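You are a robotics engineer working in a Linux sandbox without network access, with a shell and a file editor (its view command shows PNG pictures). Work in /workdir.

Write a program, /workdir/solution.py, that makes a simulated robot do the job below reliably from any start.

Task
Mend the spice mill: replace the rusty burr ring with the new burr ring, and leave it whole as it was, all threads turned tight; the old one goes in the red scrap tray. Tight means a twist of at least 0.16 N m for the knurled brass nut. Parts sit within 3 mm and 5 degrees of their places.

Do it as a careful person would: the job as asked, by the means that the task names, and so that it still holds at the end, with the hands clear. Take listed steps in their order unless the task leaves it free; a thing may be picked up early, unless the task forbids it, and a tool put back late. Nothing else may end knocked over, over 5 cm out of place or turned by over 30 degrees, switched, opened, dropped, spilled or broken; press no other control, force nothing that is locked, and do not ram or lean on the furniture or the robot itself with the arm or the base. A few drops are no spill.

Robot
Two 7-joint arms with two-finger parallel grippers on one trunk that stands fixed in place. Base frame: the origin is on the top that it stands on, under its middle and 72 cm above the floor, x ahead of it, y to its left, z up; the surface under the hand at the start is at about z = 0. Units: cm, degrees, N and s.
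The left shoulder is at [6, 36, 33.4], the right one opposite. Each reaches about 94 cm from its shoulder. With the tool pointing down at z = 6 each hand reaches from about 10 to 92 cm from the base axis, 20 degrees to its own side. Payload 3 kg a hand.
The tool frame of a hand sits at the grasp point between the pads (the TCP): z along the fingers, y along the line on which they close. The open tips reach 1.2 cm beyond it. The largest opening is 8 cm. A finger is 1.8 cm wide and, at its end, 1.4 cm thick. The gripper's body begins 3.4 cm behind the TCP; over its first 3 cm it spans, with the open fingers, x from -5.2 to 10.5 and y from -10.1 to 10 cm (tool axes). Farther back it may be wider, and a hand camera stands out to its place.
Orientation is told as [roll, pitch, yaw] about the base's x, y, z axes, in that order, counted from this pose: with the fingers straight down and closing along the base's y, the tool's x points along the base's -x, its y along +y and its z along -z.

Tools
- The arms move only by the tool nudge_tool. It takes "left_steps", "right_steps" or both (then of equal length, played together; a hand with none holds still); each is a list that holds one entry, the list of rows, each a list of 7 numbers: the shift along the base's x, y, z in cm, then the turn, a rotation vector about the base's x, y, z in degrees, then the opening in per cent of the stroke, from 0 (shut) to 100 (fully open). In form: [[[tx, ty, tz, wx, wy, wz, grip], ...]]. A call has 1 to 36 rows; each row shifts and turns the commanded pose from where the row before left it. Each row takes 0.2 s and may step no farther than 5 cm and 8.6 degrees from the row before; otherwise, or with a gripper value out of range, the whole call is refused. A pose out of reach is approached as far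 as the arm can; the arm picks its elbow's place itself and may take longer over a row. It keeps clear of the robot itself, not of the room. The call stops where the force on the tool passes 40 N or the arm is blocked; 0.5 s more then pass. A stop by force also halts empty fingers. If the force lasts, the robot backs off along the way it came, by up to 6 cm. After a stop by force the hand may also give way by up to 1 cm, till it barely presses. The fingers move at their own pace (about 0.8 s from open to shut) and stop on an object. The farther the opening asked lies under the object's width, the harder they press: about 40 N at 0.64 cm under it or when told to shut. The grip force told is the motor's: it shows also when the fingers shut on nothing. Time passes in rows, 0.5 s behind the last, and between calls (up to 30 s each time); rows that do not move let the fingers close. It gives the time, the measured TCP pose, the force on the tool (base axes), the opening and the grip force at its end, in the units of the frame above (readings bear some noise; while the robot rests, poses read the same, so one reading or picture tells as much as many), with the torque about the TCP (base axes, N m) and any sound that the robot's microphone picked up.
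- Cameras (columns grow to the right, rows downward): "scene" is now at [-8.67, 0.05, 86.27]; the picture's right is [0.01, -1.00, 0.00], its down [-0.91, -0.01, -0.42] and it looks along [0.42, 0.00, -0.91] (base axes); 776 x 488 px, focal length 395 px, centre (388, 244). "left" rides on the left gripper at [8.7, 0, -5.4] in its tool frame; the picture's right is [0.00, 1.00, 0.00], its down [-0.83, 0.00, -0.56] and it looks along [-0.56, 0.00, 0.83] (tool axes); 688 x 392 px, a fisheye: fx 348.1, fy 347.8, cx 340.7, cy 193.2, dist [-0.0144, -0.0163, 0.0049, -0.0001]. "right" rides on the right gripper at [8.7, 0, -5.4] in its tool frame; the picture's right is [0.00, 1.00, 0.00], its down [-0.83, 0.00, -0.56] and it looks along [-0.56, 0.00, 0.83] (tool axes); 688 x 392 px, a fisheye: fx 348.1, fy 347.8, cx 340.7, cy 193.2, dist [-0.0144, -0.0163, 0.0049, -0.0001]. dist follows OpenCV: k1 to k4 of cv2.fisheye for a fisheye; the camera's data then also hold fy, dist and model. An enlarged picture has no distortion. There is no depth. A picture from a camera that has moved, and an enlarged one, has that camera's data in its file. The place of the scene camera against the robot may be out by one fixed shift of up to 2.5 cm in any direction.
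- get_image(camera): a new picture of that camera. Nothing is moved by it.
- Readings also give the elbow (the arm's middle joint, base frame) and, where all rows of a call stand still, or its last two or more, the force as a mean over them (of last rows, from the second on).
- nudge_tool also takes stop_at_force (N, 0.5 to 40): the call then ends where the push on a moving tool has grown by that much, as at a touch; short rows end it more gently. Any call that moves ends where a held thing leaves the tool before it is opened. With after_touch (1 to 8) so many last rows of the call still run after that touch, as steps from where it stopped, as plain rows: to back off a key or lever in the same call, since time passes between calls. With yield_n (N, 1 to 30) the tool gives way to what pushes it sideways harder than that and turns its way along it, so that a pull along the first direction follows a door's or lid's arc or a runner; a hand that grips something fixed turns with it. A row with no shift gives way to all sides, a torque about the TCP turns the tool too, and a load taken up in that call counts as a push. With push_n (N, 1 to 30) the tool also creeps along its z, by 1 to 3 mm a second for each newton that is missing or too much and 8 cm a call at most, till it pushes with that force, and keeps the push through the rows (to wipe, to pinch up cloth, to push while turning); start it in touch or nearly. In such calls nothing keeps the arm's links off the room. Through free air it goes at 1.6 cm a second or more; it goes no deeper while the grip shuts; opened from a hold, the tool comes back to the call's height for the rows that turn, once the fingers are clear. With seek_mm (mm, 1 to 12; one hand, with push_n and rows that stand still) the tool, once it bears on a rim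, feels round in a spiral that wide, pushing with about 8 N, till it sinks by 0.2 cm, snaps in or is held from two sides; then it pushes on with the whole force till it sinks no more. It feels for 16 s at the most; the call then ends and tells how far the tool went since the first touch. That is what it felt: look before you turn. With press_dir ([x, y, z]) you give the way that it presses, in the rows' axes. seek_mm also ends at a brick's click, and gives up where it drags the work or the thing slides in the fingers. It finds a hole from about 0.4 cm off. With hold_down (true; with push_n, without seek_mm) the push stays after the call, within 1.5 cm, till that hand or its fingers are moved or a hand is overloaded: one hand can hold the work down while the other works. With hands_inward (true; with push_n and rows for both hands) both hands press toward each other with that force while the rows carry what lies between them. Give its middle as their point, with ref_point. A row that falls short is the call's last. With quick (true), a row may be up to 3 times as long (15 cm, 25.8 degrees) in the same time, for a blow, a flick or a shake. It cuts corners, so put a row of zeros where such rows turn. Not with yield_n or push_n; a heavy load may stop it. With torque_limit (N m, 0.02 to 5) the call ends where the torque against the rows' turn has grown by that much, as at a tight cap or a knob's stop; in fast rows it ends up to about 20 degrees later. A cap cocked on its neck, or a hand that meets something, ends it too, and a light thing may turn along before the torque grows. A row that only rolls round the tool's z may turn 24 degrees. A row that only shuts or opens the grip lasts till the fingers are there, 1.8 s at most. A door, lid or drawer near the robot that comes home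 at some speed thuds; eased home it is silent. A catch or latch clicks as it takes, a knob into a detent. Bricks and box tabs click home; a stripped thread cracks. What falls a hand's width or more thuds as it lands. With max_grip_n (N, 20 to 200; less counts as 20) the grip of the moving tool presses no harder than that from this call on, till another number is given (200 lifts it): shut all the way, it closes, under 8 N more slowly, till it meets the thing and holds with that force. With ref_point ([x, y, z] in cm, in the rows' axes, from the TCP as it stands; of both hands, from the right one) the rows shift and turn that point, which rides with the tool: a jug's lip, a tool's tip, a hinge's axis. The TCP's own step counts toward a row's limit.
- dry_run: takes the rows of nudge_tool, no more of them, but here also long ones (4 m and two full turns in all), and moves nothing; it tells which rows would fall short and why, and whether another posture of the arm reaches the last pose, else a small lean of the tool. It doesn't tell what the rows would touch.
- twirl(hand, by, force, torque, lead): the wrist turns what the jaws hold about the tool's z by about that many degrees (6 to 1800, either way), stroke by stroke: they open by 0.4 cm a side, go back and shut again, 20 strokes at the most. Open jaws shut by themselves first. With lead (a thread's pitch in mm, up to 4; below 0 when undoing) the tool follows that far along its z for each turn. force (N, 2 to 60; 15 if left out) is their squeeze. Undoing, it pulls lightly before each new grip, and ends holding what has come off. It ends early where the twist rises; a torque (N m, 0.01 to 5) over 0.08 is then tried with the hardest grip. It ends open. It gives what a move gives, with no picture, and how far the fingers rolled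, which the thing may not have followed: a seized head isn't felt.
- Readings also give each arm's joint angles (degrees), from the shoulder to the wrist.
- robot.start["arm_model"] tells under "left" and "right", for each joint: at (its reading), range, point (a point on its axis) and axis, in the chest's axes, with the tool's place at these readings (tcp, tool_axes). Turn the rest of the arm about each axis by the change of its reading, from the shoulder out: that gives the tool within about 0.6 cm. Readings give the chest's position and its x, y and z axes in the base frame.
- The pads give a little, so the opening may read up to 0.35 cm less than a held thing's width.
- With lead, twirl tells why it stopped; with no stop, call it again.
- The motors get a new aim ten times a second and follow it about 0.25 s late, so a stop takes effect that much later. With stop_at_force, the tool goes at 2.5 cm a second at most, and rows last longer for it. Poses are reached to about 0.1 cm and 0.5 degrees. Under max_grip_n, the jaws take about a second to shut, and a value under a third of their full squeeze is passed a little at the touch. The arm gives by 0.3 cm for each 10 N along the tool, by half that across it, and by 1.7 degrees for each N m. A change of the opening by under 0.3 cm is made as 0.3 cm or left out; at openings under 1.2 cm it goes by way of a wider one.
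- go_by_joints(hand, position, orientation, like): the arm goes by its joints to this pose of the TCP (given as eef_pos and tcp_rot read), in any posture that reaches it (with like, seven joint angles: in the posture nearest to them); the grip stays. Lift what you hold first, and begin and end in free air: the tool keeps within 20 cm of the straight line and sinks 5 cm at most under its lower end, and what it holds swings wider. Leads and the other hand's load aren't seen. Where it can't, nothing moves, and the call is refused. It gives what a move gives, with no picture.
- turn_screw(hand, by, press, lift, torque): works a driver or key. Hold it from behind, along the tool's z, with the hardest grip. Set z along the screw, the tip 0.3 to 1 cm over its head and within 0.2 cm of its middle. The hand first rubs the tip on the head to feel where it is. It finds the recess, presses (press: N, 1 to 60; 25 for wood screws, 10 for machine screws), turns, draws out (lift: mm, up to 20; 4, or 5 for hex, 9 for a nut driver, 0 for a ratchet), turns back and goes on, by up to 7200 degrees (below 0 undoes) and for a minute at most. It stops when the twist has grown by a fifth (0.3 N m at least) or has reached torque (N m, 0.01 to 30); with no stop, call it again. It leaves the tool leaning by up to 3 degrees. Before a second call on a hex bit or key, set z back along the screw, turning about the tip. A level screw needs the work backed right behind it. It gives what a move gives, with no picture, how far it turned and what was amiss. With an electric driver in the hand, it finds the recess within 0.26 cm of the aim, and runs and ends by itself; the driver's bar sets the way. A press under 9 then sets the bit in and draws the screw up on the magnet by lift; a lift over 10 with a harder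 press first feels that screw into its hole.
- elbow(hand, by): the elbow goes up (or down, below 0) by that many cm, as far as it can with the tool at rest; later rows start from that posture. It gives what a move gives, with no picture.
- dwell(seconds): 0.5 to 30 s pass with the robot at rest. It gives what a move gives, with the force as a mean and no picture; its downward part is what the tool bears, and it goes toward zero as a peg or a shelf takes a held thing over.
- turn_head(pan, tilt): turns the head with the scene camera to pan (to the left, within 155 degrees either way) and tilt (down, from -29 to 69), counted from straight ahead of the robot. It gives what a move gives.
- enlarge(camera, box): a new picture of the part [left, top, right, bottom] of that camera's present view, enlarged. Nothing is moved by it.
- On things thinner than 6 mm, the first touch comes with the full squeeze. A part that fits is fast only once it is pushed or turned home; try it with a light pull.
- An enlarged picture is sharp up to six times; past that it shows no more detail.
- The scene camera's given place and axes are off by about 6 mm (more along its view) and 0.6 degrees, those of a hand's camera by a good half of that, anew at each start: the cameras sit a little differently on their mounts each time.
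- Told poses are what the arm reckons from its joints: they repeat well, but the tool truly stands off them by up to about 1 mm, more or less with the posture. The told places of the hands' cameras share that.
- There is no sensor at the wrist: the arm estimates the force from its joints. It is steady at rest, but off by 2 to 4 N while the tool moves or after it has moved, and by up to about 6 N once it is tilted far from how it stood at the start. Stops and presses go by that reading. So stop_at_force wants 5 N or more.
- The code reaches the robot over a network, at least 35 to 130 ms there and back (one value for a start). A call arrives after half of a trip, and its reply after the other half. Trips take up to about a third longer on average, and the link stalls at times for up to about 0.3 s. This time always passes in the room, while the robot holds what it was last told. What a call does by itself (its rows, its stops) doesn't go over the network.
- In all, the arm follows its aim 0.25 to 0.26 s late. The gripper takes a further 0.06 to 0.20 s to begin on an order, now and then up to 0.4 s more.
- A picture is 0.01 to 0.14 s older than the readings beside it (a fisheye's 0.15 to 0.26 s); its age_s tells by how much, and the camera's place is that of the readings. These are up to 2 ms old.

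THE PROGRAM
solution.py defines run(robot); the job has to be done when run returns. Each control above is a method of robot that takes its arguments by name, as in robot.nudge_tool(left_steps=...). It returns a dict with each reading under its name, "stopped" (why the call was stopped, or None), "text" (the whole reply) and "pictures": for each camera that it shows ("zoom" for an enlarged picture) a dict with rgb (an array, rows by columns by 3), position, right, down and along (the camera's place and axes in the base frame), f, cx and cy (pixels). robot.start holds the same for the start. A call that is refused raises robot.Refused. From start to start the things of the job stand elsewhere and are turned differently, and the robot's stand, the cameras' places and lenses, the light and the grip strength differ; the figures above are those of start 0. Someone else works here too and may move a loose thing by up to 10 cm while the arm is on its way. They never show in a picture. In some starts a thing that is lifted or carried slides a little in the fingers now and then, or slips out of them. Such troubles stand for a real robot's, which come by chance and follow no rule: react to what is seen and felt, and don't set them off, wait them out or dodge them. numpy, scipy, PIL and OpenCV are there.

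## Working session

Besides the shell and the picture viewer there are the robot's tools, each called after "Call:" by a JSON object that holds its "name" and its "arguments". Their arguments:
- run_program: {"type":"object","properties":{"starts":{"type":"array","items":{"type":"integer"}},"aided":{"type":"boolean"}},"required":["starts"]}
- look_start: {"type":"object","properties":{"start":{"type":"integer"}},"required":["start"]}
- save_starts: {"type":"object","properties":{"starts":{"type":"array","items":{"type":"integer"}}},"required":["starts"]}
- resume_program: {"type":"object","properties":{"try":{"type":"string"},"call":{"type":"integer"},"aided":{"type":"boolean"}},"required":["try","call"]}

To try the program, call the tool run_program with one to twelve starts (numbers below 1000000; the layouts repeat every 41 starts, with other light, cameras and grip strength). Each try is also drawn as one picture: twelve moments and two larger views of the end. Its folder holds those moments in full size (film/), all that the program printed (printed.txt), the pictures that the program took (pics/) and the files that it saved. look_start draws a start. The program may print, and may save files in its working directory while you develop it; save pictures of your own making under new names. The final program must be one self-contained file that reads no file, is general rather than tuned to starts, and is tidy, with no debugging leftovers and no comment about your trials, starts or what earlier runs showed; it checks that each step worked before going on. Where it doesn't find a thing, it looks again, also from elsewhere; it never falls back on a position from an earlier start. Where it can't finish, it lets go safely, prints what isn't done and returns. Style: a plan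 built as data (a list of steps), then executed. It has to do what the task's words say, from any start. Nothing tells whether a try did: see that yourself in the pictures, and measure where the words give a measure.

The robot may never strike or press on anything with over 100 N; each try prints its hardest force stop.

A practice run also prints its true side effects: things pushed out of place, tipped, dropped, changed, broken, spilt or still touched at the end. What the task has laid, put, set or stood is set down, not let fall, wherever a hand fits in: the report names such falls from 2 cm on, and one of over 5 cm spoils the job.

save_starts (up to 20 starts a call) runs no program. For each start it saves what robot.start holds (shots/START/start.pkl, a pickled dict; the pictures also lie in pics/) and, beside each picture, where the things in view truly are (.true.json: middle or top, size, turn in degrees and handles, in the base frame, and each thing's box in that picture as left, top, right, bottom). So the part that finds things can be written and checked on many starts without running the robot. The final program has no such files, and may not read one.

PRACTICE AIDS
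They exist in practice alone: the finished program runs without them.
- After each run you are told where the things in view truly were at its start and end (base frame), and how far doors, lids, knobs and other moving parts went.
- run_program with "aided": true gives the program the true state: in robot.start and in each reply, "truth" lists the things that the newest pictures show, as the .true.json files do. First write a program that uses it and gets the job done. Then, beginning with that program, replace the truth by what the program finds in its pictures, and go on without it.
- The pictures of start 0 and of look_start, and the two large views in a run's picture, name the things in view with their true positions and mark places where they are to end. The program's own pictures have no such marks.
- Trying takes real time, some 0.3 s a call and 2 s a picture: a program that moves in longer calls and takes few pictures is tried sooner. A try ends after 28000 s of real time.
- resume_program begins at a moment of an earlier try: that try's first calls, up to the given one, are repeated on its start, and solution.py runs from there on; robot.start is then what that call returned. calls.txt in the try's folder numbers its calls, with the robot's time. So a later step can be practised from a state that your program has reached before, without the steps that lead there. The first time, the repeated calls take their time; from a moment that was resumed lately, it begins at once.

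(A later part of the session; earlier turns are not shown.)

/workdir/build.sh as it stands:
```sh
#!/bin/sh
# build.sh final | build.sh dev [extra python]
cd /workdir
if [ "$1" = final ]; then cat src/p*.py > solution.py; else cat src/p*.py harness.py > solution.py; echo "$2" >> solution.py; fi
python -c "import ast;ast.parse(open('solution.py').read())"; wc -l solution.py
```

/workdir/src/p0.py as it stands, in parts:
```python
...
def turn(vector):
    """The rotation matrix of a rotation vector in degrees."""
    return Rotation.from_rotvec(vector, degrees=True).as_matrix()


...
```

```bash
cd /workdir && sed -n 290,520p src/p5.py; cat mock.py
```

```text
            part.pose = Pose(seen.place * [1, 1, 0], spin(believed.yaw + turned))
            if apart(seen, believed) < 0.6 and abs(turned) < 6 and hand.hover is not None:
                break
        else:
            raise Setback(f"the {part.name} is not where it was seen")
        pose = self.where(part)
        if hand.feel((pose @ grip).raised(0.8)):
            raise Setback(f"something is in the way to the {part.name}")
        view = hand.close_up(pose.apply(grip.place), part.width / 2 + 1.3)
        others = hand.blinds() + [(MILL, self.mill)]
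        seen, _ = fit([view], part.shape, pose, (0.3, 0.3, 0.1, 0, 0, 3 if part.period else 0), others, reach=0.3)
        if match(view, part.shape, seen, others) < 0.25:
            raise Setback(f"the {part.name} is not between the fingers")
        if not on_mill:
            pose = Pose(seen.place * [1, 1, 0], seen.axes)
        hand.feel(pose @ grip, 0.25)
        hand.jaws(0)
        if abs(hand.gap - part.width) > 0.3:
            raise Setback(f"the jaws have not closed on the {part.name}")
        if on_mill:
            if part.name == "nut":
                self.unscrew(hand)
            self.stack.remove(part)
        hand.load, hand.hold = part, grip.inverse()
        hand.rise()
        self.check_hold(hand)

    def unscrew(self, hand):
        for _ in range(4):
            stopped = hand.do("twirl", hand=hand.name, by=-1080, force=20, lead=-PITCH_MM)
            if stopped and "come off" in stopped:
                return hand.jaws(0)
        raise Setback("the nut does not come off")

    def set_down(self, hand, target):
        """Lowers the load on to the target, lets go and rises."""
        goal = target @ hand.hold.inverse()
        if hand.feel(goal.raised(1)):
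            raise Setback(f"something is in the way of the {hand.load.name}")
        hand.feel(goal.raised(-0.4), 0.2)
        part = hand.load
        if abs(hand.held.place[2] - target.place[2]) > 0.6:
            raise Setback(f"the {part.name} does not come to rest where it should")
        hand.release()
        part.pose = Pose.upright(*part.pose.place[:2], target.place[2], target.yaw)
        hand.rise()

    def spots(self, hands):
        """Bare places on the table that suit these hands, the most promising first."""
        roomy = share(self.bare, np.vstack([annulus(1, 7), annulus(7, 9)])) > 0.97
        places = MAP[::6, ::6][roomy[::6, ::6]]
        costs = np.linalg.norm(places - self.mill.place, axis=1) / 15
        for hand in hands:
            costs += (np.maximum(np.abs(np.linalg.norm(places - hand.arm.base[1].place, axis=1) - 52) - 12, 0) / 5) ** 2
        for name, (shape, pose) in self.things().items():
            costs += crowding(shape.distance(pose.local(places + UP)), 22 if name in ("new ring", "tray") else 13, 7)
        while np.isfinite(costs).any():
            place = places[np.argmin(costs)]
            costs[np.linalg.norm(places - place, axis=1) < 5] = np.inf
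            yield place

    def park(self, hand, taker=None, choices=()):
        """Sets the load down on the table, where the taker can have it by one of these grips."""
        part, best = hand.load, (np.inf, None, None)
        for tried, place in zip(range(25), self.spots({hand, taker or hand})):
            targets = [Pose(place, spin(yaw)) for yaw in range(0, 360, 30)]
            costs = self.landings(hand, [target @ hand.hold.inverse() for target in targets], part.name)[0]
            extra = np.min([taker.arm and self.landings(taker, [target @ grip for target in targets], part.name)[0]
                            for grip in choices], 0) if taker and np.isfinite(costs).any() else 0
            best = min(best, ((costs + extra).min(), targets, extra), key=lambda option: option[0])
            if best[0] < 0.8 + 0.3 * tried:
                break
        _, targets, extra = best
        if not targets:
            raise OutOfReach(f"there is no place for the {part.name}")
        target = targets[self.approach(hand, [target @ hand.hold.inverse() for target in targets], "table", extra=extra)]
        self.check_hold(hand)
        self.bare = self.bare & (np.linalg.norm(MAP - target.place, axis=-1) > 1.5)
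        self.set_down(hand, target)

    def fetch(self, part, hands, choices, onward):
        """Has one of the hands take the part by a grip with which it can go on; `onward` gives their costs."""
        options = [(hand, onward(hand)) for hand in hands]
        totals = [(self.pick_costs(hand, part, choices) + extra).min() for hand, extra in options]
        if min(totals) > 6:
            raise OutOfReach(f"no hand can take the {part.name} on from where it lies")
        hand, extra = options[int(np.argmin(totals))]
        self.pick(hand, part, choices, extra)

    def insert(self, hand, seat):
        """Lowers the load into its seat, feeling for the fit."""
        part = hand.load
        if hand.feel((seat @ hand.hold.inverse()).raised(part.entry + 1.2)):
            raise Setback(f"the {part.name} does not pass the shaft")
        self.check_hold(hand)
        sunk = 0.85 if part.name == "nut" else 0.25
        for twist in (0, 2.5, -2.5, 5, -5):
            goal = seat @ Pose(np.zeros(3), spin(twist * bool(part.period))) @ hand.hold.inverse()
            hand.feel(goal.raised(part.entry + 0.3))
            hand.feel(goal.raised(-0.4), 0.2)
            if hand.held.place[2] - seat.place[2] > sunk:
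                hand.rows(np.zeros(6), 3, push_n=8, seek_mm=3, press_dir=-UP)
            if hand.held.place[2] - seat.place[2] < sunk:
                return
        raise Setback(f"the {part.name} does not go home")

    def tighten(self, hand):
        for _ in range(4):
            stopped = hand.do("twirl", hand=hand.name, by=1080, force=20, lead=PITCH_MM, torque=TIGHT)
            if stopped and "twist" in stopped:
                return
        raise Setback("the nut does not draw tight")

    # ---- the steps

    def choose_worker(self):
        """Picks the arm that works on the mill, and measures the mill with its camera."""
        def effort(hand):
            return sum(self.seat_costs(hand, self.parts[name]).min() for name in ("new ring", "hopper", "crank", "nut"))
        self.worker = min(self.hands, key=effort)
        self.measure_mill()

    def take_off(self, name):
        part = self.parts[name]
        if part in self.stack:
            self.pick(self.worker, part, part.grips)
        if self.holder(part):
            self.park(self.worker)

    def scrap(self, name):
        part = self.parts[name]
        if part in self.stack:
            self.pick(self.worker, part, part.grips)
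        hand = self.holder(part)
        if hand and self.tray_costs(hand, [hand.hold.inverse()]).min() > 4:
            taker = min(self.hands, key=lambda hand: self.tray_costs(hand, part.handles).min())
            self.park(hand, taker, grips(2.4, [0], range(0, 360, 90)))
        if not self.holder(part):
            self.fetch(part, self.hands, part.handles, lambda hand: self.tray_costs(hand, part.handles))
        hand = self.holder(part)
        places = self.tray_places()
        place = places[self.approach(hand, [place @ hand.hold.inverse() for place in places], "tray")]
        score, tray = spot_tray(Overhead(hand.picture()), self.tray.place)
        self.check_hold(hand)
        self.set_down(hand, Pose(tray.place + UP * TRAY_FLOOR, place.axes))
        self.tray = tray

    def put_on(self, name):
        part, hand = self.parts[name], self.worker
        if part not in self.stack:
            if not self.holder(part):
                onward = self.seat_costs(hand, part)
                try:
                    self.fetch(part, [hand], part.grips, lambda _: onward)
                except OutOfReach:
                    self.fetch(part, self.hands, part.handles or part.grips, lambda _: 0)
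                    self.park(self.holder(part), hand, [part.grips[i] for i in np.argsort(onward)[:3]])
                    self.fetch(part, [hand], part.grips, lambda _: onward)
            seats = self.seats(part)
            seat = seats[self.approach(hand, [seat @ hand.hold.inverse() for seat in seats], "mill")]
            self.check_hold(hand)
            self.check_mill(hand)
            self.insert(hand, seat)
            self.stack.append(part)
            if name == "nut":
                hand.load = None
                self.tighten(hand)
                hand.jaws(part.width + PLAY)
            else:
                hand.release()
            hand.rise()
        self.check_mill(hand)

    def withdraw(self):
        for hand in self.hands:
            self.go_home(hand)

    # ---- trouble

    def back_off(self):
        """After a setback: an empty hand opens, and a hand that has come down goes up again."""
        for hand in self.hands:
            if hand.hover is not None:
                if not hand.load:
                    hand.jaws(max(hand.gap, 2.6) + PLAY)
                hand.rise()


PLAN = [
    ("find the mill, the new ring and the tray", Job.survey),
    ("measure the mill", Job.choose_worker),
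    ("unscrew the nut", Job.take_off, "nut"),
    ("take off the crank", Job.take_off, "crank"),
    ("take off the hopper", Job.take_off, "hopper"),
    ("put the rusty ring in the scrap tray", Job.scrap, "rusty ring"),
    ("put the new ring in the mill", Job.put_on, "new ring"),
    ("put the hopper back", Job.put_on, "hopper"),
    ("put the crank back", Job.put_on, "crank"),
    ("screw the nut tight", Job.put_on, "nut"),
    ("take the hands away", Job.withdraw),
]


def attempt(job, title, action, *arguments):
    """Runs a step until it has worked, and tells whether it has."""
    for _ in range(ATTEMPTS):
        try:
            job.back_off()
            action(job, *arguments)
            return True
        except Setback as setback:
            print(f"{title}: {setback}")
    return False


def run(robot):
    job = Job(robot)
    for done, step in enumerate(PLAN):
        if not attempt(job, *step):
            print("Not done:", "; ".join(title for title, *_ in PLAN[done:]))
            return
    print("The mill is mended.")
exec(open('t17.py').read().split("if __name__")[0])
import traceback
class R:
    class Refused(Exception): pass
    def __init__(s,d):
        s.start=d; s.r={k:v for k,v in d.items()}; s.A={h:Arm(d,h) for h in('left','right')}; s.width=0; s.n=0; s.log=[]
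    def put(s,h,q):
        T=s.A[h].tool(q); s.r[h+'_joint angles']=q; s.r[h+'_eef_pos']=T.place; s.r[h+'_tcp_rot']=Rotation.from_matrix(T.axes@TOOL_DOWN).as_euler('xyz',degrees=True); s.r['stopped']=None; return s.r
    def go_by_joints(s,hand,position,orientation,like):
        s.n+=1; q,e=s.A[hand].solve(np.array([position]),RPY(orientation)[None],np.array([like],float),10,0); return s.put(hand,q[0])
    def nudge_tool(s,left_steps=None,right_steps=None,**k):
        h='left' if left_steps else 'right'; rows=np.array((left_steps or right_steps)[0]); T=toolof(s.r,h)
        assert np.linalg.norm(rows[0,:3])<5 and np.linalg.norm(rows[0,3:6])<8.6
        q,e=s.A[h].solve((T.place+rows[:,:3].sum(0))[None],(turn(rows[:,3:6].sum(0))@T.axes)[None],np.array([s.r[h+'_joint angles']],float),15,0)
        if not e[0]: s.log.append('SHORT')
        s.r[h+'_finger_gap']=max(rows[-1,6]*.08,s.width if rows[-1,6]==0 else 0); return s.put(h,q[0])
    def twirl(s,by,**k): return dict(s.r,stopped='come off twist')
    def dry_run(s,**k): return dict(s.r,text='every row is in reach',stopped=None)
Camera.picture=lambda s:None; Camera.close_up=lambda s,*a:None; Overhead0=Overhead
locate=lambda v,sh,p,*a,**k:(p,1.); fit=lambda v,sh,p,*a,**k:(p,NOM); match=lambda *a:1.
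_pick=Job.pick
def pick(s,hand,part,choices,*a,**k):
    s.link.robot.width=part.width; _pick(s,hand,part,choices,*a,**k); g=hand.hold.inverse(); s.link.robot.log.append('%s:%s%s'%(hand.name[0],part.name[:3],('%d'%np.degrees(np.arcsin(g.axes[2,0]))) if 'ring' in part.name else ''))
Job.pick=pick
_sd=Job.set_down
def sd(s,hand,t): s.link.robot.log.append('(%d,%d)'%tuple(t.place[:2])); _sd(s,hand,t)
Job.set_down=sd
def trial(s,edit=None):
    global spot_tray,Overhead
    d,T=world(s); t0=time.time(); r=R(d); job=Job(r); Overhead=Overhead0
    bare=bare_table([Overhead(View(d['pictures']['scene']))]); sides=table_sides(bare); Overhead=lambda *a:None
    job.walls=[(WALL,Pose(w*(x+(8 if abs(w@sides[0][0])<.5 else 0)),spin(np.degrees(np.arctan2(w[1],w[0]))))) for w,x in sides[1:]]
    job.mill,job.tray,job.leaflet=P(T['green spice mill']),P(T['scrap']),P(T['leaflet']); job.parts['new ring'].pose=P(T['new burr ring'])
    job.bare=np.all([MAP@w<x-1 for w,x in sides],0)
    for sh,p in [*job.things().values(),*MAST,*[h.arm.base for h in job.hands]]: job.bare&=sh.distance(p.local(MAP+UP*.5))>1.5
    spot_tray=lambda *a:(1,job.tray); job.sight_tray=lambda *a:job.tray
    if edit: edit(job)
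    for h in job.hands: h.swing(h.home)
    ok=all(attempt(job,*st) for st in PLAN[1:])
    print(s,'OK' if ok else 'FAIL',' '.join(r.log),'swings',r.n,'%.0fs'%(time.time()-t0),flush=True)
if __name__=='__main__':
    for s in map(int,sys.argv[1:]):
        try: trial(s)
        except Exception: print(s,traceback.format_exc()[-700:])
```

```bash
cd /workdir && ls runs/019_start0 | head -30; cat > lg.sh <<'EOF'
#!/bin/sh
# lg.sh RUN [from-step] [to-step]  : compact log
awk -v a="${2:-0}" -v b="${3:-99}" '/^== /{s=$2} s>=a && s<=b' runs/$1/log.txt | sed -E 's/\| ?[a-z ]*joints allow a turn[^|]*//g; s/(left|right) joints allow.*//; s/ +/ /g; s/\[ /[/g' | cut -c1-${W:-210}
EOF
chmod +x lg.sh; ./lg.sh 019_start0 5 7 | grep -v 'enlarge\|get_image'
```

```text
calls.txt
film
film.png
log.txt
pics
printed.txt
solution.py
step0.pkl
step1.pkl
step10.pkl
step2.pkl
step3.pkl
step4.pkl
step5.pkl
step6.pkl
step7.pkl
step8.pkl
step9.pkl
views.pkl
== 5 put the rusty ring in the scrap tray calls 103
 truth green spi [24.0, 16.0, 8.6] -154.0; new burr [28.0, -19.2, 1.1] -64.0; brass hop [31.1, 28.0, 2.7] -154.0; steel cra [30.4, 4.0, 1.9] 180.0; knurled b [40.0, 19.1, 1.0] -172.0; rusty bur [24.0, 16.0, 10.
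> back_off
> pick right rusty ring 
 #104 t320 nudge r [31.11, 28.06, 15.45] [0.1, 0.2, -150.2] F [-0.4, -0.5, -0.7] gap 6.04 
> approach right mill
 #105 t326 go_by r [24.15, 15.98, 27.53] [0.4, 44.8, -25.6] F [0.7, -1.1, -0.3] gap 6.04 q [59 8 0 121 50 67 57] d3 
 #106 t327 go_by r [24.09, 16.03, 21.45] [0.1, 45.4, -25.7] F [-0.4, -1.5, 1.2] gap 6.04 q [54 14 5 122 52 62 51] d2 
> check_mill right
 locate (24.07 16.00 0.02|-153.3^0.0) r3 -> (23.97 16.07 0.00|-153.3^0.0) q 0.53
 #109 t332 nudge r {'stop_at_force': 7.0} [24.07, 16.01, 12.47] [-0.2, 44.9, -25.9] F [-0.7, -1.3, -0.1] gap 6.04 
 fit (24.07 16.00 9.02|-153.3^0.0) -> (24.01 16.04 9.00|-153.2^0.0)
 match 0.72
 #112 t335 nudge r {'stop_at_force': 7.0} [24.08, 15.99, 11.42] [-0.1, 44.9, -25.9] F [0.7, -1.4, 1.0] gap 6.04 
 #113 t336 nudge r [24.03, 16.02, 11.57] [0.1, 44.9, -25.7] F [-0.8, -2.1, 3.1] gap 4.11 
 #114 t338 nudge r [24.05, 15.99, 21.34] [0.1, 44.9, -25.6] F [-0.2, -1.2, -1.4] gap 4.11 
> check_hold right
 fit (24.06 15.99 18.84|-153.2^0.1) -> (24.06 15.99 18.65|-153.7^0.1)
 fit (24.06 15.99 18.65|-153.7^0.1) -> (24.09 16.01 18.66|-153.4^1.6)
 match 0.72
 hold: tcp in part (0.01 -0.01 2.66|127.9^45.0) tilt 45.0
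> approach right tray
 #117 t343 go_by r [38.51, -30.48, 27.09] [-0.2, 44.8, -2.1] F [0.5, -0.1, -2.1] gap 4.11 q [10 -4 -4 133 5 96 7] d10 
 #118 t344 go_by r [38.49, -30.51, 13.08] [-0.1, 44.9, -2.1] F [0.1, 0.2, -1.2] gap 4.11 q [2 12 4 138 5 75 5] d1 
 spot_tray 0.52 (37.50 -32.00 0.00|-90.0^0.0)
> check_hold right
 fit (38.50 -30.50 10.40|-130.0^0.1) -> (38.52 -30.49 10.45|-128.9^0.1)
 fit (38.52 -30.49 10.45|-128.9^0.1) -> (38.53 -30.48 10.43|-129.1^1.1)
 match 0.71
 hold: tcp in part (0.03 -0.01 2.61|126.9^45.0) tilt 45.0
> set_down right (37.50 -32.00 0.40|-130.0^0.0)
 #123 t352 nudge r {'stop_at_force': 7.0} [37.59, -32.04, 3.93] [-0.1, 45.0, -3.1] F [0.7, -0.2, -1.7] gap 4.11 
 #124 t354 nudge r {'stop_at_force': 7.0} [37.51, -32.03, 2.98] [-0.1, 44.8, -3.1] F [-0.2, 0.1, 1.0] gap 4.11 
 #125 t355 nudge r [37.41, -32.02, 3.01] [0.0, 45.1, -3.5] F [-0.1, 0.4, 1.1] gap 6.01 
 #126 t357 nudge r [37.38, -32.03, 13.02] [-0.1, 45.2, -3.6] F [1.0, 0.5, -1.1] gap 6.01 
== 6 put the new ring in the mill calls 126
 truth green spi [24.0, 16.0, 8.6] -154.0; new burr [28.0, -19.2, 1.1] -64.0; brass hop [31.1, 28.0, 2.7] -154.0; steel cra [30.4, 4.0, 1.9] 180.0; knurled b [40.0, 19.1, 1.0] -172.0; rusty bur [37.5, -32.0, 1.
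> back_off
> fetch new ring 
> pick right new ring 
 #127 t358 nudge r [37.41, -32.03, 13.02] [-0.1, 45.3, -3.6] F [1.1, 0.7, -0.9] gap 6.01 
> approach right new ring
 #128 t361 go_by r [28.35, -18.58, 12.46] [0.0, 45.2, 63.8] F [0.3, 1.5, 1.2] gap 6.01 q [47 6 -2 148 -13 70 -8] d2 
 locate (28.35 -18.58 -0.08|-63.8^0.0) r3 -> (27.92 -19.29 -0.05|-63.8^0.0) q 0.73
> approach right new ring
 #131 t363 nudge r [28.37, -18.59, 12.45] [0.0, 45.2, 63.7] F [0.3, 1.5, 1.0] gap 6.01 
 #132 t364 go_by r [27.93, -19.25, 12.54] [0.0, 45.1, 63.6] F [-0.7, 3.5, 1.0] gap 6.01 q [47 5 -2 149 -14 70 -8] d2 
 locate (27.92 -19.29 -0.00|-63.8^0.0) r3 -> (27.90 -19.31 0.03|-63.5^0.0) q 0.76
 #135 t370 nudge r {'stop_at_force': 7.0} [27.94, -19.29, 3.18] [0.3, 44.8, 64.3] F [0.0, 2.2, 1.0] gap 6.01 
 fit (27.90 -19.31 0.00|-63.5^0.0) -> (27.95 -19.24 -0.02|-63.2^0.0)
 match 0.75
 #138 t372 nudge r {'stop_at_force': 7.0} [27.93, -19.24, 2.6] [0.0, 45.2, 64.1] F [-0.8, 2.5, 1.6] gap 6.01 
 #139 t373 nudge r [27.94, -19.2, 2.52] [0.1, 45.2, 64.2] F [-0.8, 3.2, 1.5] gap 4.11 
 #140 t375 nudge r [27.93, -19.26, 12.59] [0.0, 45.1, 64.1] F [0.1, 2.3, 0.3] gap 4.11 
> check_hold right
 fit (27.93 -19.26 10.09|-63.4^0.1) -> (27.91 -19.28 10.02|-63.4^0.1)
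 fit (27.91 -19.28 10.02|-63.4^0.1) -> (27.90 -19.25 9.96|-63.3^1.0)
 match 0.71
 hold: tcp in part (-0.00 0.02 2.54|127.6^45.0) tilt 45.0
> approach right mill
 #143 t379 go_by r [24.09, 16.02, 27.6] [0.1, 45.2, -25.8] F [0.1, 0.2, -0.5] gap 4.03 q [53 8 5 121 49 67 57] d2 
 #144 t380 go_by r [24.12, 16.02, 21.61] [0.0, 45.2, -25.8] F [-0.2, 0.1, -1.3] gap 4.03 q [53 14 6 122 52 62 52] d3 
> check_hold right
 fit (24.10 16.05 19.07|-153.4^0.2) -> (24.08 16.01 19.05|-160.0^0.2)
 fit (24.08 16.01 19.05|-160.0^0.2) -> (24.11 16.02 19.05|-159.5^0.7)
 match 0.77
 hold: tcp in part (-0.01 -0.01 2.56|134.3^44.9) tilt 44.9
> check_mill right
 locate (24.07 16.00 0.02|-153.3^0.0) r3 -> (24.00 16.08 -0.01|-153.3^0.0) q 0.52
> insert right (24.07 16.00 9.02|-153.3^0.0)
 #149 t386 nudge r {'stop_at_force': 7.0} [24.07, 16.02, 13.74] [0.1, 45.0, -19.1] F [0.1, -1.3, -1.0] gap 4.03 
> check_hold right
 fit (24.06 16.02 11.18|-153.5^0.2) -> (24.05 16.00 11.18|-153.4^0.2)
 fit (24.05 16.00 11.18|-153.4^0.2) -> (24.05 15.98 11.19|-153.5^0.7)
 match 0.72
 hold: tcp in part (-0.01 -0.01 2.56|134.3^44.9) tilt 44.9
 #152 t389 nudge r {'stop_at_force': 7.0} [24.15, 16.01, 12.91] [-0.5, 44.4, -19.4] F [0.8, -0.8, 0.1] gap 4.03 
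 #153 t391 nudge r {'stop_at_force': 7.0} [24.08, 16.0, 11.58] [0.0, 45.1, -19.1] F [0.6, -0.9, 0.0] gap 4.03 
 #154 t392 nudge r [24.07, 16.0, 11.58] [0.0, 45.1, -19.1] F [-0.1, -0.6, -0.5] gap 6.03 
 #155 t394 nudge r [24.07, 15.96, 21.6] [0.0, 45.0, -19.1] F [-0.6, -0.3, -0.4] gap 6.03 
> check_mill right
 locate (24.07 16.00 0.02|-153.3^0.0) r3 -> (23.99 16.06 0.00|-153.3^0.0) q 0.51
== 7 put the hopper back calls 157
 truth green spi [24.0, 16.0, 8.6] -154.0; new burr [24.1, 16.0, 10.1] -153.0; brass hop [31.1, 28.0, 2.7] -154.0; steel cra [30.4, 4.0, 1.9] 180.0; knurled b [40.0, 19.1, 1.0] -172.0; rusty bur [37.5, -32.0, 1
> back_off
> fetch hopper 
> pick right hopper 
 #158 t397 nudge r [24.06, 15.97, 21.58] [0.0, 45.1, -19.1] F [-0.5, -0.3, -0.4] gap 7.63 
> approach right hopper
 #159 t398 go_by r [24.04, 15.96, 27.61] [0.0, 45.0, -19.1] F [-0.3, -1.5, -1.3] gap 7.63 q [53 10 6 118 46 71 54] d0 
 #160 t404 go_by r [31.1, 28.1, 15.35] [0.1, -0.1, -150.2] F [-0.2, -0.1, -0.3] gap 7.63 q [70 36 -1 94 1 51 -142] d4 
 locate (31.06 28.09 0.00|-150.0^0.0) r3 -> (31.09 28.02 -0.06|-150.0^0.0) q 0.84
 #163 t410 nudge r {'stop_at_force': 7.0} [31.04, 28.06, 6.18] [-0.1, 0.0, -149.8] F [0.7, 0.5, 0.1] gap 7.63 
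 fit (31.09 28.02 -0.00|-150.0^0.0) -> (31.04 28.00 -0.07|-150.0^0.0)
 match 0.88
 #166 t412 nudge r {'stop_at_force': 7.0} [31.08, 28.1, 5.36] [-0.1, 0.0, -149.9] F [-0.5, -1.1, 0.0] gap 7.63 
 #167 t414 nudge r [31.08, 28.1, 5.37] [-0.1, 0.1, -149.9] F [-0.9, -1.1, 0.1] gap 5.75 
 #168 t416 nudge r [31.11, 28.07, 15.37] [-0.1, 0.1, -149.9] F [0.0, 1.0, -1.9] gap 5.75 
> check_hold right
 fit (31.11 28.08 10.07|-149.9^0.1) -> (31.05 28.06 9.93|-149.9^0.1)
 fit (31.05 28.06 9.93|-149.9^0.1) -> (31.08 28.07 9.94|-149.9^0.3)
 match 0.88
 hold: tcp in part (-0.05 0.01 5.41|-0.0^0.1) tilt -0.1
> approach right mill
 #171 t419 go_by r [24.1, 15.99, 30.44] [0.1, -0.3, -153.3] F [1.7, 0.2, -1.2] gap 5.75 q [70 2 1 120 0 58 -136] d1 
 #172 t420 go_by r [24.16, 16.02, 24.48] [0.0, -0.2, -153.3] F [-0.3, -0.9, -0.7] gap 5.75 q [69 6 2 124 0 50 -136] d1 
> check_hold right
 fit (24.11 16.00 19.07|-153.3^0.1) -> (24.10 15.99 19.05|-153.3^0.1)
 fit (24.10 15.99 19.05|-153.3^0.1) -> (24.09 15.98 19.05|-153.3^0.1)
 match 0.87
 hold: tcp in part (-0.05 0.01 5.41|-0.0^0.2) tilt -0.2
> check_mill right
 locate (24.07 16.00 0.02|-153.3^0.0) r3 -> (24.05 16.04 -0.01|-153.3^0.0) q 0.67
> insert right (24.07 16.00 9.02|-153.3^0.0)
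 #177 t426 nudge r {'stop_at_force': 7.0} [24.09, 16.03, 16.56] [0.0, -0.2, -153.3] F [0.1, 0.6, -0.2] gap 5.75 
> check_hold right
 fit (24.04 16.01 11.15|-153.3^0.0) -> (24.05 16.01 11.17|-153.3^0.0)
 fit (24.05 16.01 11.17|-153.3^0.0) -> (24.05 16.01 11.18|-153.3^0.1)
 match 0.88
 hold: tcp in part (-0.05 0.00 5.41|-0.0^0.2) tilt -0.2
 #180 t429 nudge r {'stop_at_force': 7.0} [24.19, 16.05, 15.77] [0.0, -0.3, -153.3] F [0.8, 0.9, -0.6] gap 5.75 
 #181 t431 nudge r {'stop_at_force': 7.0} [24.1, 16.04, 14.34] [0.0, -0.2, -153.3] F [0.4, -0.4, 0.2] gap 5.75 
 #182 t432 nudge r [24.1, 16.04, 14.34] [0.0, -0.2, -153.3] F [0.7, -0.2, -0.1] gap 7.64 
 #183 t434 nudge r [24.05, 15.96, 24.46] [0.0, -0.2, -153.3] F [0.8, -0.1, -0.3] gap 7.64 
> check_mill right
 locate (24.07 16.00 0.02|-153.3^0.0) r3 -> (24.07 16.01 -0.03|-153.3^0.0) q 0.71
```

```bash
cd /workdir && ./lg.sh 019_start0 8 10 | grep -v 'enlarge\|get_image\|^ fit\|^ match\|back_off' | tail -42; cat runs/019_start0/printed.txt
```

```text
> check_mill right
 locate (24.07 16.00 0.02|-153.3^0.0) r3 -> (24.09 16.02 -0.01|-153.3^0.0) q 0.69
== 9 screw the nut tight calls 214
 truth green spi [24.0, 16.0, 8.6] -154.0; new burr [24.1, 16.0, 10.1] -153.0; brass hop [24.1, 16.0, 11.7] -157.0; steel cra [20.6, 14.3, 16.4] -154.0^5; knurled b [40.0, 19.1, 1.0] -172.0; rusty bur [37.5, -3
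> fetch nut 
> pick right nut 
 #215 t475 nudge r [23.96, 15.93, 26.32] [-0.2, -0.1, -153.3] F [0.5, 0.4, -0.2] gap 4.42 
> approach right nut
 #216 t477 go_by r [39.96, 19.08, 11.4] [0.0, 0.0, -150.0] F [0.1, -0.3, -0.6] gap 4.42 q [25 40 37 104 -33 47 -132] d0 
 locate (39.99 19.05 0.00|180.0^0.0) r3 -> (40.03 19.06 -0.11|180.0^0.0) q 0.85
 #219 t483 nudge r {'stop_at_force': 7.0} [39.94, 19.04, 2.04] [0.0, 0.0, -150.0] F [-0.6, 0.6, 0.6] gap 4.42 
 #222 t485 nudge r {'stop_at_force': 7.0} [39.97, 19.05, 1.46] [0.0, 0.1, -150.0] F [-0.1, 0.3, -0.4] gap 4.42 
 #223 t486 nudge r [39.97, 19.04, 1.45] [0.0, 0.1, -150.0] F [-0.1, 0.5, -0.4] gap 2.55 
 #224 t488 nudge r [39.95, 19.0, 11.38] [0.0, 0.0, -150.0] F [-0.4, 0.0, -0.9] gap 2.55 
> check_hold right
 hold: tcp in part (-0.05 -0.06 1.55|30.0^0.1) tilt 0.1
> approach right mill
 #227 t492 go_by r [24.05, 16.06, 27.8] [0.0, -0.1, -123.5] F [0.5, 0.3, -1.3] gap 2.55 q [69 4 2 122 0 54 -166] d3 
> check_hold right
 hold: tcp in part (-0.06 -0.06 1.55|30.0^0.2) tilt 0.2
> check_mill right
 locate (24.07 16.00 0.02|-153.3^0.0) r3 -> (24.09 16.04 0.00|-153.3^0.0) q 0.64
> insert right (24.07 16.00 16.22|-153.3^0.0)
 #232 t498 nudge r {'stop_at_force': 7.0} [24.09, 16.1, 20.14] [0.1, 0.5, -123.1] F [-0.4, -0.5, 0.2] gap 2.55 
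> check_hold right
 hold: tcp in part (-0.14 -0.07 1.62|30.0^0.0) tilt 0.0
 #235 t500 nudge r {'stop_at_force': 7.0} [24.08, 16.11, 19.28] [0.1, 0.3, -123.1] F [-0.5, -0.7, -0.5] gap 2.55 
 #236 t502 nudge r {'stop_at_force': 7.0} [24.21, 16.14, 18.7] [-0.3, 0.1, -123.6] F [-0.1, -1.1, 0.5] gap 2.55 
 #237 t508 nudge r {'push_n': 8, 'seek_mm': 3} [23.99, 15.95, 18.24] [0.0, -0.1, -123.6] F [-0.7, -1.1, 0.4] gap 2.55 
 #238 t571 twirl r {'by': 1080} [24.05, 15.97, 17.93] [0.3, 0.1, 55.7] F [-0.3, 0.3, 0.6] gap 4.07 fingers rolled: 1080.0 | strokes: 7
 #239 t634 twirl r {'by': 1080} [24.07, 15.99, 17.68] [0.6, 0.0, -24.5] F [0.2, -0.6, -1.0] gap 4.07 fingers rolled: 980.0 | strokes: 6
 #240 t659 twirl r {'by': 1080} [24.05, 15.97, 17.68] [-0.1, -0.6, 72.0] F [0.4, -0.3, -0.9] gap 4.0 fingers rolled: 126.0 | strokes: 3 | stopped: the twist at the wrist rose to the torque asked for
 #241 t660 nudge r [24.04, 15.97, 17.68] [-0.1, -0.6, 72.0] F [0.3, -0.3, -0.7] gap 4.5 
 #242 t662 nudge r [24.01, 15.96, 27.9] [-0.1, -0.6, 72.0] F [-0.3, -1.3, -0.6] gap 4.5 
> check_mill right
 locate (24.07 16.00 0.02|-153.3^0.0) r3 -> (24.08 16.04 0.01|-153.3^0.0) q 0.60
== 10 take the hands away calls 244
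 truth green spi [24.0, 16.0, 8.6] -154.0; new burr [24.1, 16.0, 10.1] -153.0; brass hop [24.1, 16.0, 11.7] -157.0; steel cra [20.7, 14.4, 16.7] -154.0; knurled b [24.0, 16.0, 17.1] -173.0; rusty bur [37.5, -32
 #245 t665 go_by r [39.31, -2.81, 51.27] [-3.8, 11.0, 43.7] F [0.7, 0.2, 0.1] gap 4.5 q [25 -8 19 99 -1 100 0] d3 
 #246 t667 go_by r [28.82, -28.38, 72.2] [0.1, 21.9, 18.7] F [1.2, 1.0, -0.4] gap 4.5 q [18 -20 0 75 0 147 -1] d1 
 truth green spi [24.0, 16.0, 8.6] -154.0; new burr [24.1, 16.0, 10.1] -153.0; brass hop [24.1, 16.0, 11.7] -157.0; steel cra [20.7, 14.4, 16.7] -154.0; knurled b [24.0, 16.0, 17.1] -173.0; rusty bur [37.5, -32
!! done 666.8
done 666.8
```

```bash
cd /workdir && for s in 4 5 19; do echo "#### $s"; grep -n '^!!\|^== \|seek\|REFUSED\|hold: ' runs/019_start$s/log.txt | cut -c1-170 | grep -v 'hold:' ; done; for s in 4 5 19; do grep 'hold: ' runs/019_start$s/log.txt | sed 's/ *hold: tcp in part//' | tr '\n' ';' | sed 's/ tilt [-0-9.]*//g'; echo; done
```

```text
#### 4
1:== 0 find the mill, the new ring and the tray calls 0
24:== 1 measure the mill calls 20
51:== 2 unscrew the nut calls 39
93:== 3 take off the crank calls 63
132:== 4 take off the hopper calls 84
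171:== 5 put the rusty ring in the scrap tray calls 105
249:== 6 put the new ring in the mill calls 151
303:== 7 put the hopper back calls 182
354:== 8 put the crank back calls 210
400:  #235 t552  nudge l {'push_n': 8, 'seek_mm': 3} [29.12, -22.13, 16.21] [-0.5, -0.3, -0.2] F [3.3, -1.0, 0.0] gap 2.38  left joints allow a turn about the tool's z of
406:== 9 screw the nut tight calls 239
424:!! screw the nut tight: the nut has slipped out of the fingers
446:!! screw the nut tight: no hand can take the nut on from where it lies
452:!! screw the nut tight: no hand can take the nut on from where it lies
456:!! screw the nut tight: no hand can take the nut on from where it lies
460:!! screw the nut tight: no hand can take the nut on from where it lies
464:!! screw the nut tight: no hand can take the nut on from where it lies
465:!! NOT DONE at screw the nut tight
#### 5
1:== 0 find the mill, the new ring and the tray calls 0
25:== 1 measure the mill calls 21
51:== 2 unscrew the nut calls 39
93:== 3 take off the crank calls 63
130:== 4 take off the hopper calls 82
168:== 5 put the rusty ring in the scrap tray calls 102
208:== 6 put the new ring in the mill calls 125
279:!! put the new ring in the mill: the new ring has slipped out of the fingers
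302:!! put the new ring in the mill: the new ring is not in sight
343:!! put the new ring in the mill: no hand can take the new ring on from where it lies
347:!! put the new ring in the mill: no hand can take the new ring on from where it lies
351:!! put the new ring in the mill: no hand can take the new ring on from where it lies
355:!! put the new ring in the mill: no hand can take the new ring on from where it lies
356:!! NOT DONE at put the new ring in the mill
#### 19
1:== 0 find the mill, the new ring and the tray calls 0
24:== 1 measure the mill calls 20
51:!! measure the mill: the mill does not look as it should
76:== 2 unscrew the nut calls 57
118:== 3 take off the crank calls 81
158:== 4 take off the hopper calls 103
198:== 5 put the rusty ring in the scrap tray calls 125
279:== 6 put the new ring in the mill calls 174
290:  REFUSED go_by_joints was refused: it found no way there; nothing moved
291:!! put the new ring in the mill: go_by_joints was refused: it found no way there; nothing moved
393:== 7 put the hopper back calls 242
445:== 8 put the crank back calls 271
496:== 9 screw the nut tight calls 299
550:== 10 take the hands away calls 330
556:!! done 881.3
 (0.17 -0.07 1.55|150.0^0.0); (0.17 -0.07 1.68|149.9^0.0); (-0.13 -0.06 1.40|23.2^5.6); (-0.13 -0.05 1.39|23.2^5.6); (-0.04 0.07 5.35|-60.0^0.1); (-0.04 0.08 5.36|-60.0^0.1); (-0.06 -0.06 2.54|53.1^45.0); (-0.07 -0.07 2.59|53.3^45.0); (-0.03 0.02 2.42|157.2^21.9); (-0.04 0.03 2.42|157.5^21.9); (-0.01 -0.03 2.41|-127.9^45.1); (-0.04 -0.08 2.53|-133.6^45.2); (-0.00 -0.00 2.53|-133.0^42.9); (-0.00 0.00 5.38|-60.0^0.0); (-0.01 0.02 5.40|-59.9^0.0); (-0.00 0.01 5.39|-59.9^0.0); (-0.03 -0.02 1.52|23.8^0.1); (-0.01 -0.01 1.51|23.9^0.1); (-0.02 -0.03 1.53|24.0^0.1);
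 (0.02 0.08 1.40|-89.9^0.0); (0.02 0.08 1.39|-90.0^0.1); (-0.15 -0.09 1.39|24.1^4.2); (-0.16 -0.08 1.39|24.0^4.2); (-0.00 -0.01 5.32|-59.9^0.0); (-0.00 -0.01 5.33|-59.8^0.1); (0.00 0.00 2.65|127.2^45.0); (-0.00 -0.00 2.54|126.9^45.0); (0.03 0.09 2.42|-112.7^28.0); (0.05 0.12 2.43|-112.5^28.0); (0.01 0.05 2.51|82.1^45.0);
 (-0.01 -0.00 1.54|60.0^0.1); (-0.00 0.01 1.53|59.9^0.1); (-0.22 -0.09 1.43|22.1^5.6); (-0.24 -0.09 1.44|22.4^5.6); (-0.06 0.03 5.28|-30.0^0.0); (-0.05 0.04 5.28|-30.0^0.0); (-0.04 0.04 2.49|126.5^45.0); (-0.03 0.04 2.49|126.4^45.0); (0.02 0.01 2.35|127.0^45.0); (0.01 0.02 2.34|127.2^45.0); (0.01 -0.06 2.30|-67.6^45.1); (-0.02 -0.04 2.32|-69.9^45.2); (0.02 -0.03 2.52|-67.6^45.1); (0.06 -0.16 2.53|-72.1^45.1); (0.06 -0.16 2.54|-72.0^45.1); (-0.01 0.01 5.27|120.0^0.0); (-0.01 0.01 5.27|120.1^0.0); (0.00 -0.00 5.27|120.1^0.6); (0.07 0.02 1.45|22.7^0.0); (0.08 0.03 1.44|22.5^0.0); (0.08 0.02 1.45|22.4^0.0); (0.06 0.11 1.34|60.0^0.0); (0.06 0.10 1.34|60.0^0.1); (0.07 0.13 1.33|60.0^0.2);
```

```bash
cd /workdir && W=230 ./lg.sh 019_start4 8 9 | grep -v 'enlarge\|get_image\|^ fit\|^ match\|back_off' | sed -n '20,75p'; echo; sed -n '262,305p' runs/019_start5/log.txt | sed -E 's/(left|right) joints allow.*//; s/ +/ /g' | cut -c1-230 | grep -v 'enlarge\|get_image'
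```

```text
 hold: tcp in part (-0.01 -0.01 1.51|23.9^0.1) tilt 0.0
> check_mill left
 locate (29.05 -22.19 -0.06|-23.7^0.0) r3 -> (29.01 -22.21 -0.11|-23.7^0.0) q 0.58
> insert left (29.05 -22.19 14.74|-23.7^0.0)
 #230 t540 nudge l {'stop_at_force': 7.0} [28.98, -22.17, 18.92] [0.3, -0.1, 0.4] F [0.8, -0.1, 2.1] gap 2.38 
> check_hold left
 hold: tcp in part (-0.02 -0.03 1.53|24.0^0.1) tilt 0.0
 #233 t542 nudge l {'stop_at_force': 7.0} [29.04, -22.21, 17.92] [0.3, -0.2, 0.4] F [1.0, -0.2, -0.4] gap 2.38 
 #234 t544 nudge l {'stop_at_force': 7.0} [29.11, -22.21, 17.2] [-0.1, 0.1, 0.4] F [0.7, 0.1, 1.5] gap 2.38 
 #235 t552 nudge l {'push_n': 8, 'seek_mm': 3} [29.12, -22.13, 16.21] [-0.5, -0.3, -0.2] F [3.3, -1.0, 0.0] gap 2.38 
 #236 t553 nudge l [29.11, -22.13, 16.2] [-0.5, -0.3, -0.2] F [1.1, 0.6, 0.7] gap 4.38 
 #237 t555 nudge l [29.06, -22.12, 26.29] [-0.6, -0.2, -0.2] F [1.2, 0.7, 1.1] gap 4.38 
> check_mill left
 locate (29.05 -22.19 -0.06|-23.7^0.0) r3 -> (28.96 -22.26 -0.08|-23.7^0.0) q 0.56
== 9 screw the nut tight calls 239
 truth green spi [29.0, -22.2, 8.6] -23.0; new burr [29.1, -22.2, 10.1] 157.0; brass hop [29.0, -22.2, 11.7] 37.0; steel cra [32.6, -23.7, 16.4] -23.0^5; knurled b [24.8, -5.4, 1.0] -158.0; rusty bur [48.9, -48.5, 1.5] -171.0; scr
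> fetch nut 
> pick left nut 
 #240 t557 nudge l [29.06, -22.12, 26.28] [-0.6, -0.2, -0.2] F [1.2, 0.8, 1.2] gap 4.38 
> approach left nut
 #241 t560 go_by l [24.97, -5.0, 17.44] [-0.1, -0.1, -30.2] F [-2.1, -0.6, 1.0] gap 4.38 q [58 -1 7 146 0 34 35] d7 
 #242 t560 go_by l [24.97, -5.06, 11.36] [0.1, 0.1, -30.1] F [1.0, 0.6, 0.5] gap 4.38 q [64 8 2 147 0 25 36] d1 
 locate (24.96 -5.03 0.00|-150.0^0.0) r3 -> (24.85 -5.41 -0.11|-150.0^0.0) q 0.76
 #245 t566 nudge l {'stop_at_force': 7.0} [24.77, -5.38, 2.29] [0.1, 0.1, -30.1] F [0.9, 1.1, -0.6] gap 4.38 
 #248 t569 nudge l {'stop_at_force': 7.0} [24.81, -5.44, 1.38] [-0.2, 0.0, -29.7] F [0.2, 0.8, 1.6] gap 4.38 
 #249 t571 nudge l [24.81, -5.43, 1.37] [-0.2, 0.0, -29.7] F [0.3, 1.1, 1.9] gap 2.71 
 #250 t573 nudge l [24.81, -5.38, 11.37] [-0.3, 0.0, -29.7] F [1.4, 0.9, 1.2] gap 0.0 
!! screw the nut tight: the nut has slipped out of the fingers
 #251 t575 nudge l [24.81, -5.39, 11.35] [-0.3, 0.0, -29.7] F [1.4, 1.0, 1.2] gap 4.48 
 #252 t575 nudge l [24.81, -5.39, 11.36] [-0.3, 0.0, -29.7] F [1.4, 1.0, 1.2] gap 4.48 
> fetch nut 
> pick left nut 
 #253 t576 nudge l [24.81, -5.39, 11.36] [-0.3, 0.0, -29.7] F [1.4, 1.0, 1.3] gap 4.48 
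> approach left nut
 #254 t578 go_by l [24.81, -5.4, 21.43] [-0.3, -0.1, -29.8] F [0.6, 0.6, 1.1] gap 4.48 q [62 -6 4 144 1 41 35] d2 
 locate (24.81 -5.39 9.97|-149.7^0.3) r3 -> (22.65 -2.87 9.97|-149.7^0.3) q 0.22
 locate (24.81 -5.39 9.97|-149.7^0.3) r13 -> (37.68 -2.85 10.02|-149.7^0.3) q 0.43
> approach left nut
 #259 t582 nudge l [24.83, -5.39, 21.38] [-0.3, 0.0, -29.7] F [0.2, 0.7, 0.4] gap 4.48 
 #260 t584 go_by l [37.72, -2.82, 11.38] [-0.1, 0.2, 30.5] F [1.8, 1.7, -0.6] gap 4.48 q [91 19 -38 136 24 31 64] d2 
 locate (37.68 -2.85 0.00|-149.7^0.0) r3 -> (40.60 -1.24 -0.00|-149.7^0.0) q 0.09
 locate (37.68 -2.85 0.00|-149.7^0.0) r13 -> (44.75 9.25 -0.00|-149.7^0.0) q 0.49
> approach left nut
> fetch nut 
!! screw the nut tight: no hand can take the nut on from where it lies
 #265 t588 nudge l [37.68, -2.83, 11.39] [-0.1, 0.2, 30.3] F [1.8, 1.7, -0.7] gap 6.38 
 #266 t588 nudge l [37.68, -2.83, 11.39] [-0.1, 0.2, 30.3] F [1.9, 1.7, -0.6] gap 6.38 
> fetch nut 
> fetch nut 
!! screw the nut tight: no hand can take the nut on from where it lies
> fetch nut 
> fetch nut 
!! screw the nut tight: no hand can take the nut on from where it lies
> fetch nut 
> fetch nut 
!! screw the nut tight: no hand can take the nut on from where it lies

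 locate (46.07 -14.06 0.00|-120.0^0.0) r3 -> (46.11 -14.25 -0.05|-119.6^0.0) q 0.76
 #158 t423 nudge r {'stop_at_force': 7.0} [46.06, -14.19, 3.4] [-0.2, 45.2, -37.1] F [0.5, 1.7, 2.2] gap 6.02 
 fit (46.11 -14.25 -0.00|-119.6^0.0) -> (46.16 -14.19 0.01|-119.5^0.0)
 match 0.73
 #161 t425 nudge r {'stop_at_force': 7.0} [46.23, -14.29, 2.52] [0.1, 45.0, -37.2] F [-0.8, 2.8, 1.7] gap 6.02 
 #162 t427 nudge r [46.21, -14.29, 2.5] [0.1, 45.0, -37.2] F [-1.0, 2.6, 1.8] gap 4.1 
 #163 t429 nudge r [46.21, -14.23, 12.48] [0.0, 45.0, -37.2] F [-0.5, 2.1, -2.3] gap 4.1 
> check_hold right
 fit (46.21 -14.23 9.98|-119.7^0.0) -> (46.17 -14.17 10.00|-119.4^0.0)
 fit (46.17 -14.17 10.00|-119.4^0.0) -> (46.16 -14.19 10.00|-119.5^0.9)
 match 0.70
 hold: tcp in part (0.01 0.05 2.51|82.1^45.0) tilt 45.0
> approach right mill
 #166 t432 go_by r [46.24, -14.21, 18.52] [0.1, 45.0, -37.2] F [0.8, 2.2, -1.4] gap 4.13 q [ 10 13 5 126 35 74 33] d0 
 #167 t432 go_by r [46.26, -14.21, 18.55] [0.1, 45.0, -37.2] F [-0.3, 2.9, -1.3] gap 0.0 q [ 10 13 5 126 35 74 33] d46 heard: thud | stopped (right hand): the held thing left the tool; the commanded pose is now the measured one
!! put the new ring in the mill: the new ring has slipped out of the fingers
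> back_off
> fetch new ring 
> pick right new ring 
 #168 t434 nudge r [46.26, -14.22, 18.54] [0.1, 45.0, -37.2] F [-0.4, 2.5, -1.3] gap 6.07 
> approach right new ring
 #169 t436 go_by r [46.18, -14.18, 28.52] [-0.1, 44.8, -22.0] F [-0.8, 1.8, 0.9] gap 6.07 q [ 11 8 6 116 26 93 32] d5 
 locate (46.22 -14.17 16.04|-119.4^0.0) r3 -> (45.35 -14.00 16.06|-169.1^0.0) q 0.16
 locate (46.22 -14.17 16.04|-119.4^0.0) r13 -> (49.39 -1.54 16.05|-138.9^0.0) q 0.27
> hunt (46.22 -14.17 16.04|-119.4^0.0) 
 #174 t439 nudge r [46.19, -14.19, 28.5] [-0.1, 45.0, -22.1] F [-0.6, 2.0, 0.8] gap 6.07 
 #175 t442 go_by r [23.27, -19.25, 72.26] [0.1, 21.6, 44.1] F [-0.3, 1.8, 0.5] gap 6.07 q [ 42 -20 1 75 0 147 -1] d2 
 locate (46.22 -14.17 16.04|-119.4^0.0) r15 -> (40.71 -0.86 16.02|-104.0^0.0) q 0.40
 locate (46.22 -14.17 16.04|-119.4^0.0) r15 -> (40.49 -16.49 16.10|-118.5^0.0) q 0.37
 locate (46.22 -14.17 16.04|-119.4^0.0) r15 -> (34.41 -11.48 16.02|-112.6^0.0) q 0.36
!! put the new ring in the mill: the new ring is not in sight
> back_off
> fetch new ring 
> pick right new ring 
```

View /workdir/runs/019_start19/film.png

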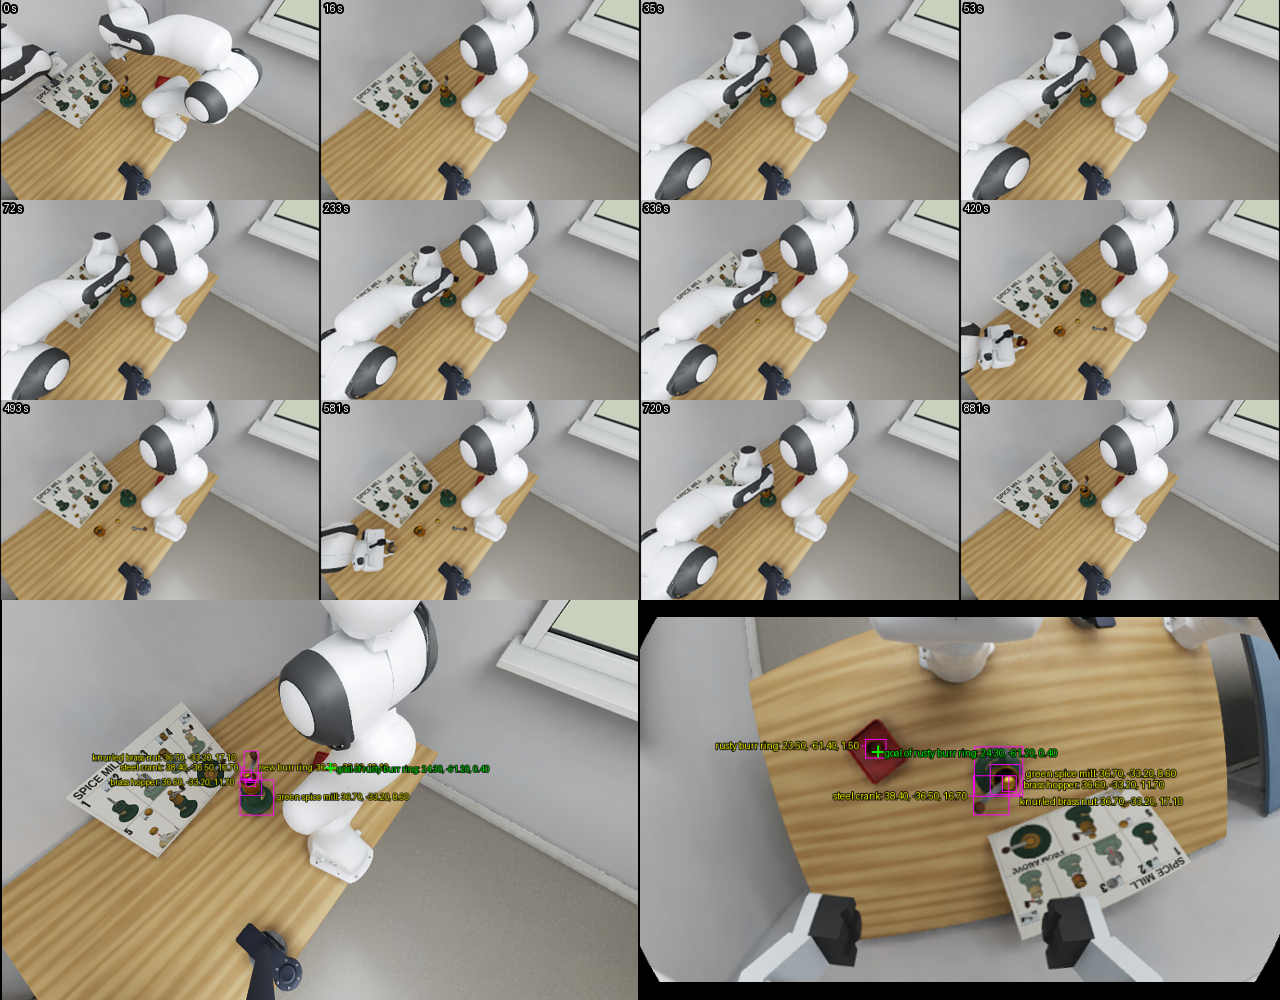

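```bash
cd /workdir && cat runs/019_start5/printed.txt; cat runs/019_start19/calls.txt | tail -3; ./build.sh dev "STOP=1"; nproc; free -g | head -2
```

```text
put the new ring in the mill: the new ring has slipped out of the fingers
put the new ring in the mill: the new ring is not in sight
put the new ring in the mill: no hand can take the new ring on from where it lies
put the new ring in the mill: no hand can take the new ring on from where it lies
put the new ring in the mill: no hand can take the new ring on from where it lies
put the new ring in the mill: no hand can take the new ring on from where it lies
NOT DONE at put the new ring in the mill
329 876.9 s enlarge
330 879.2 s go_by_joints
331 881.3 s go_by_joints
1479 solution.py
2
               total        used        free      shared  buff/cache   available
Mem:               3           0           3           0           0           3
```

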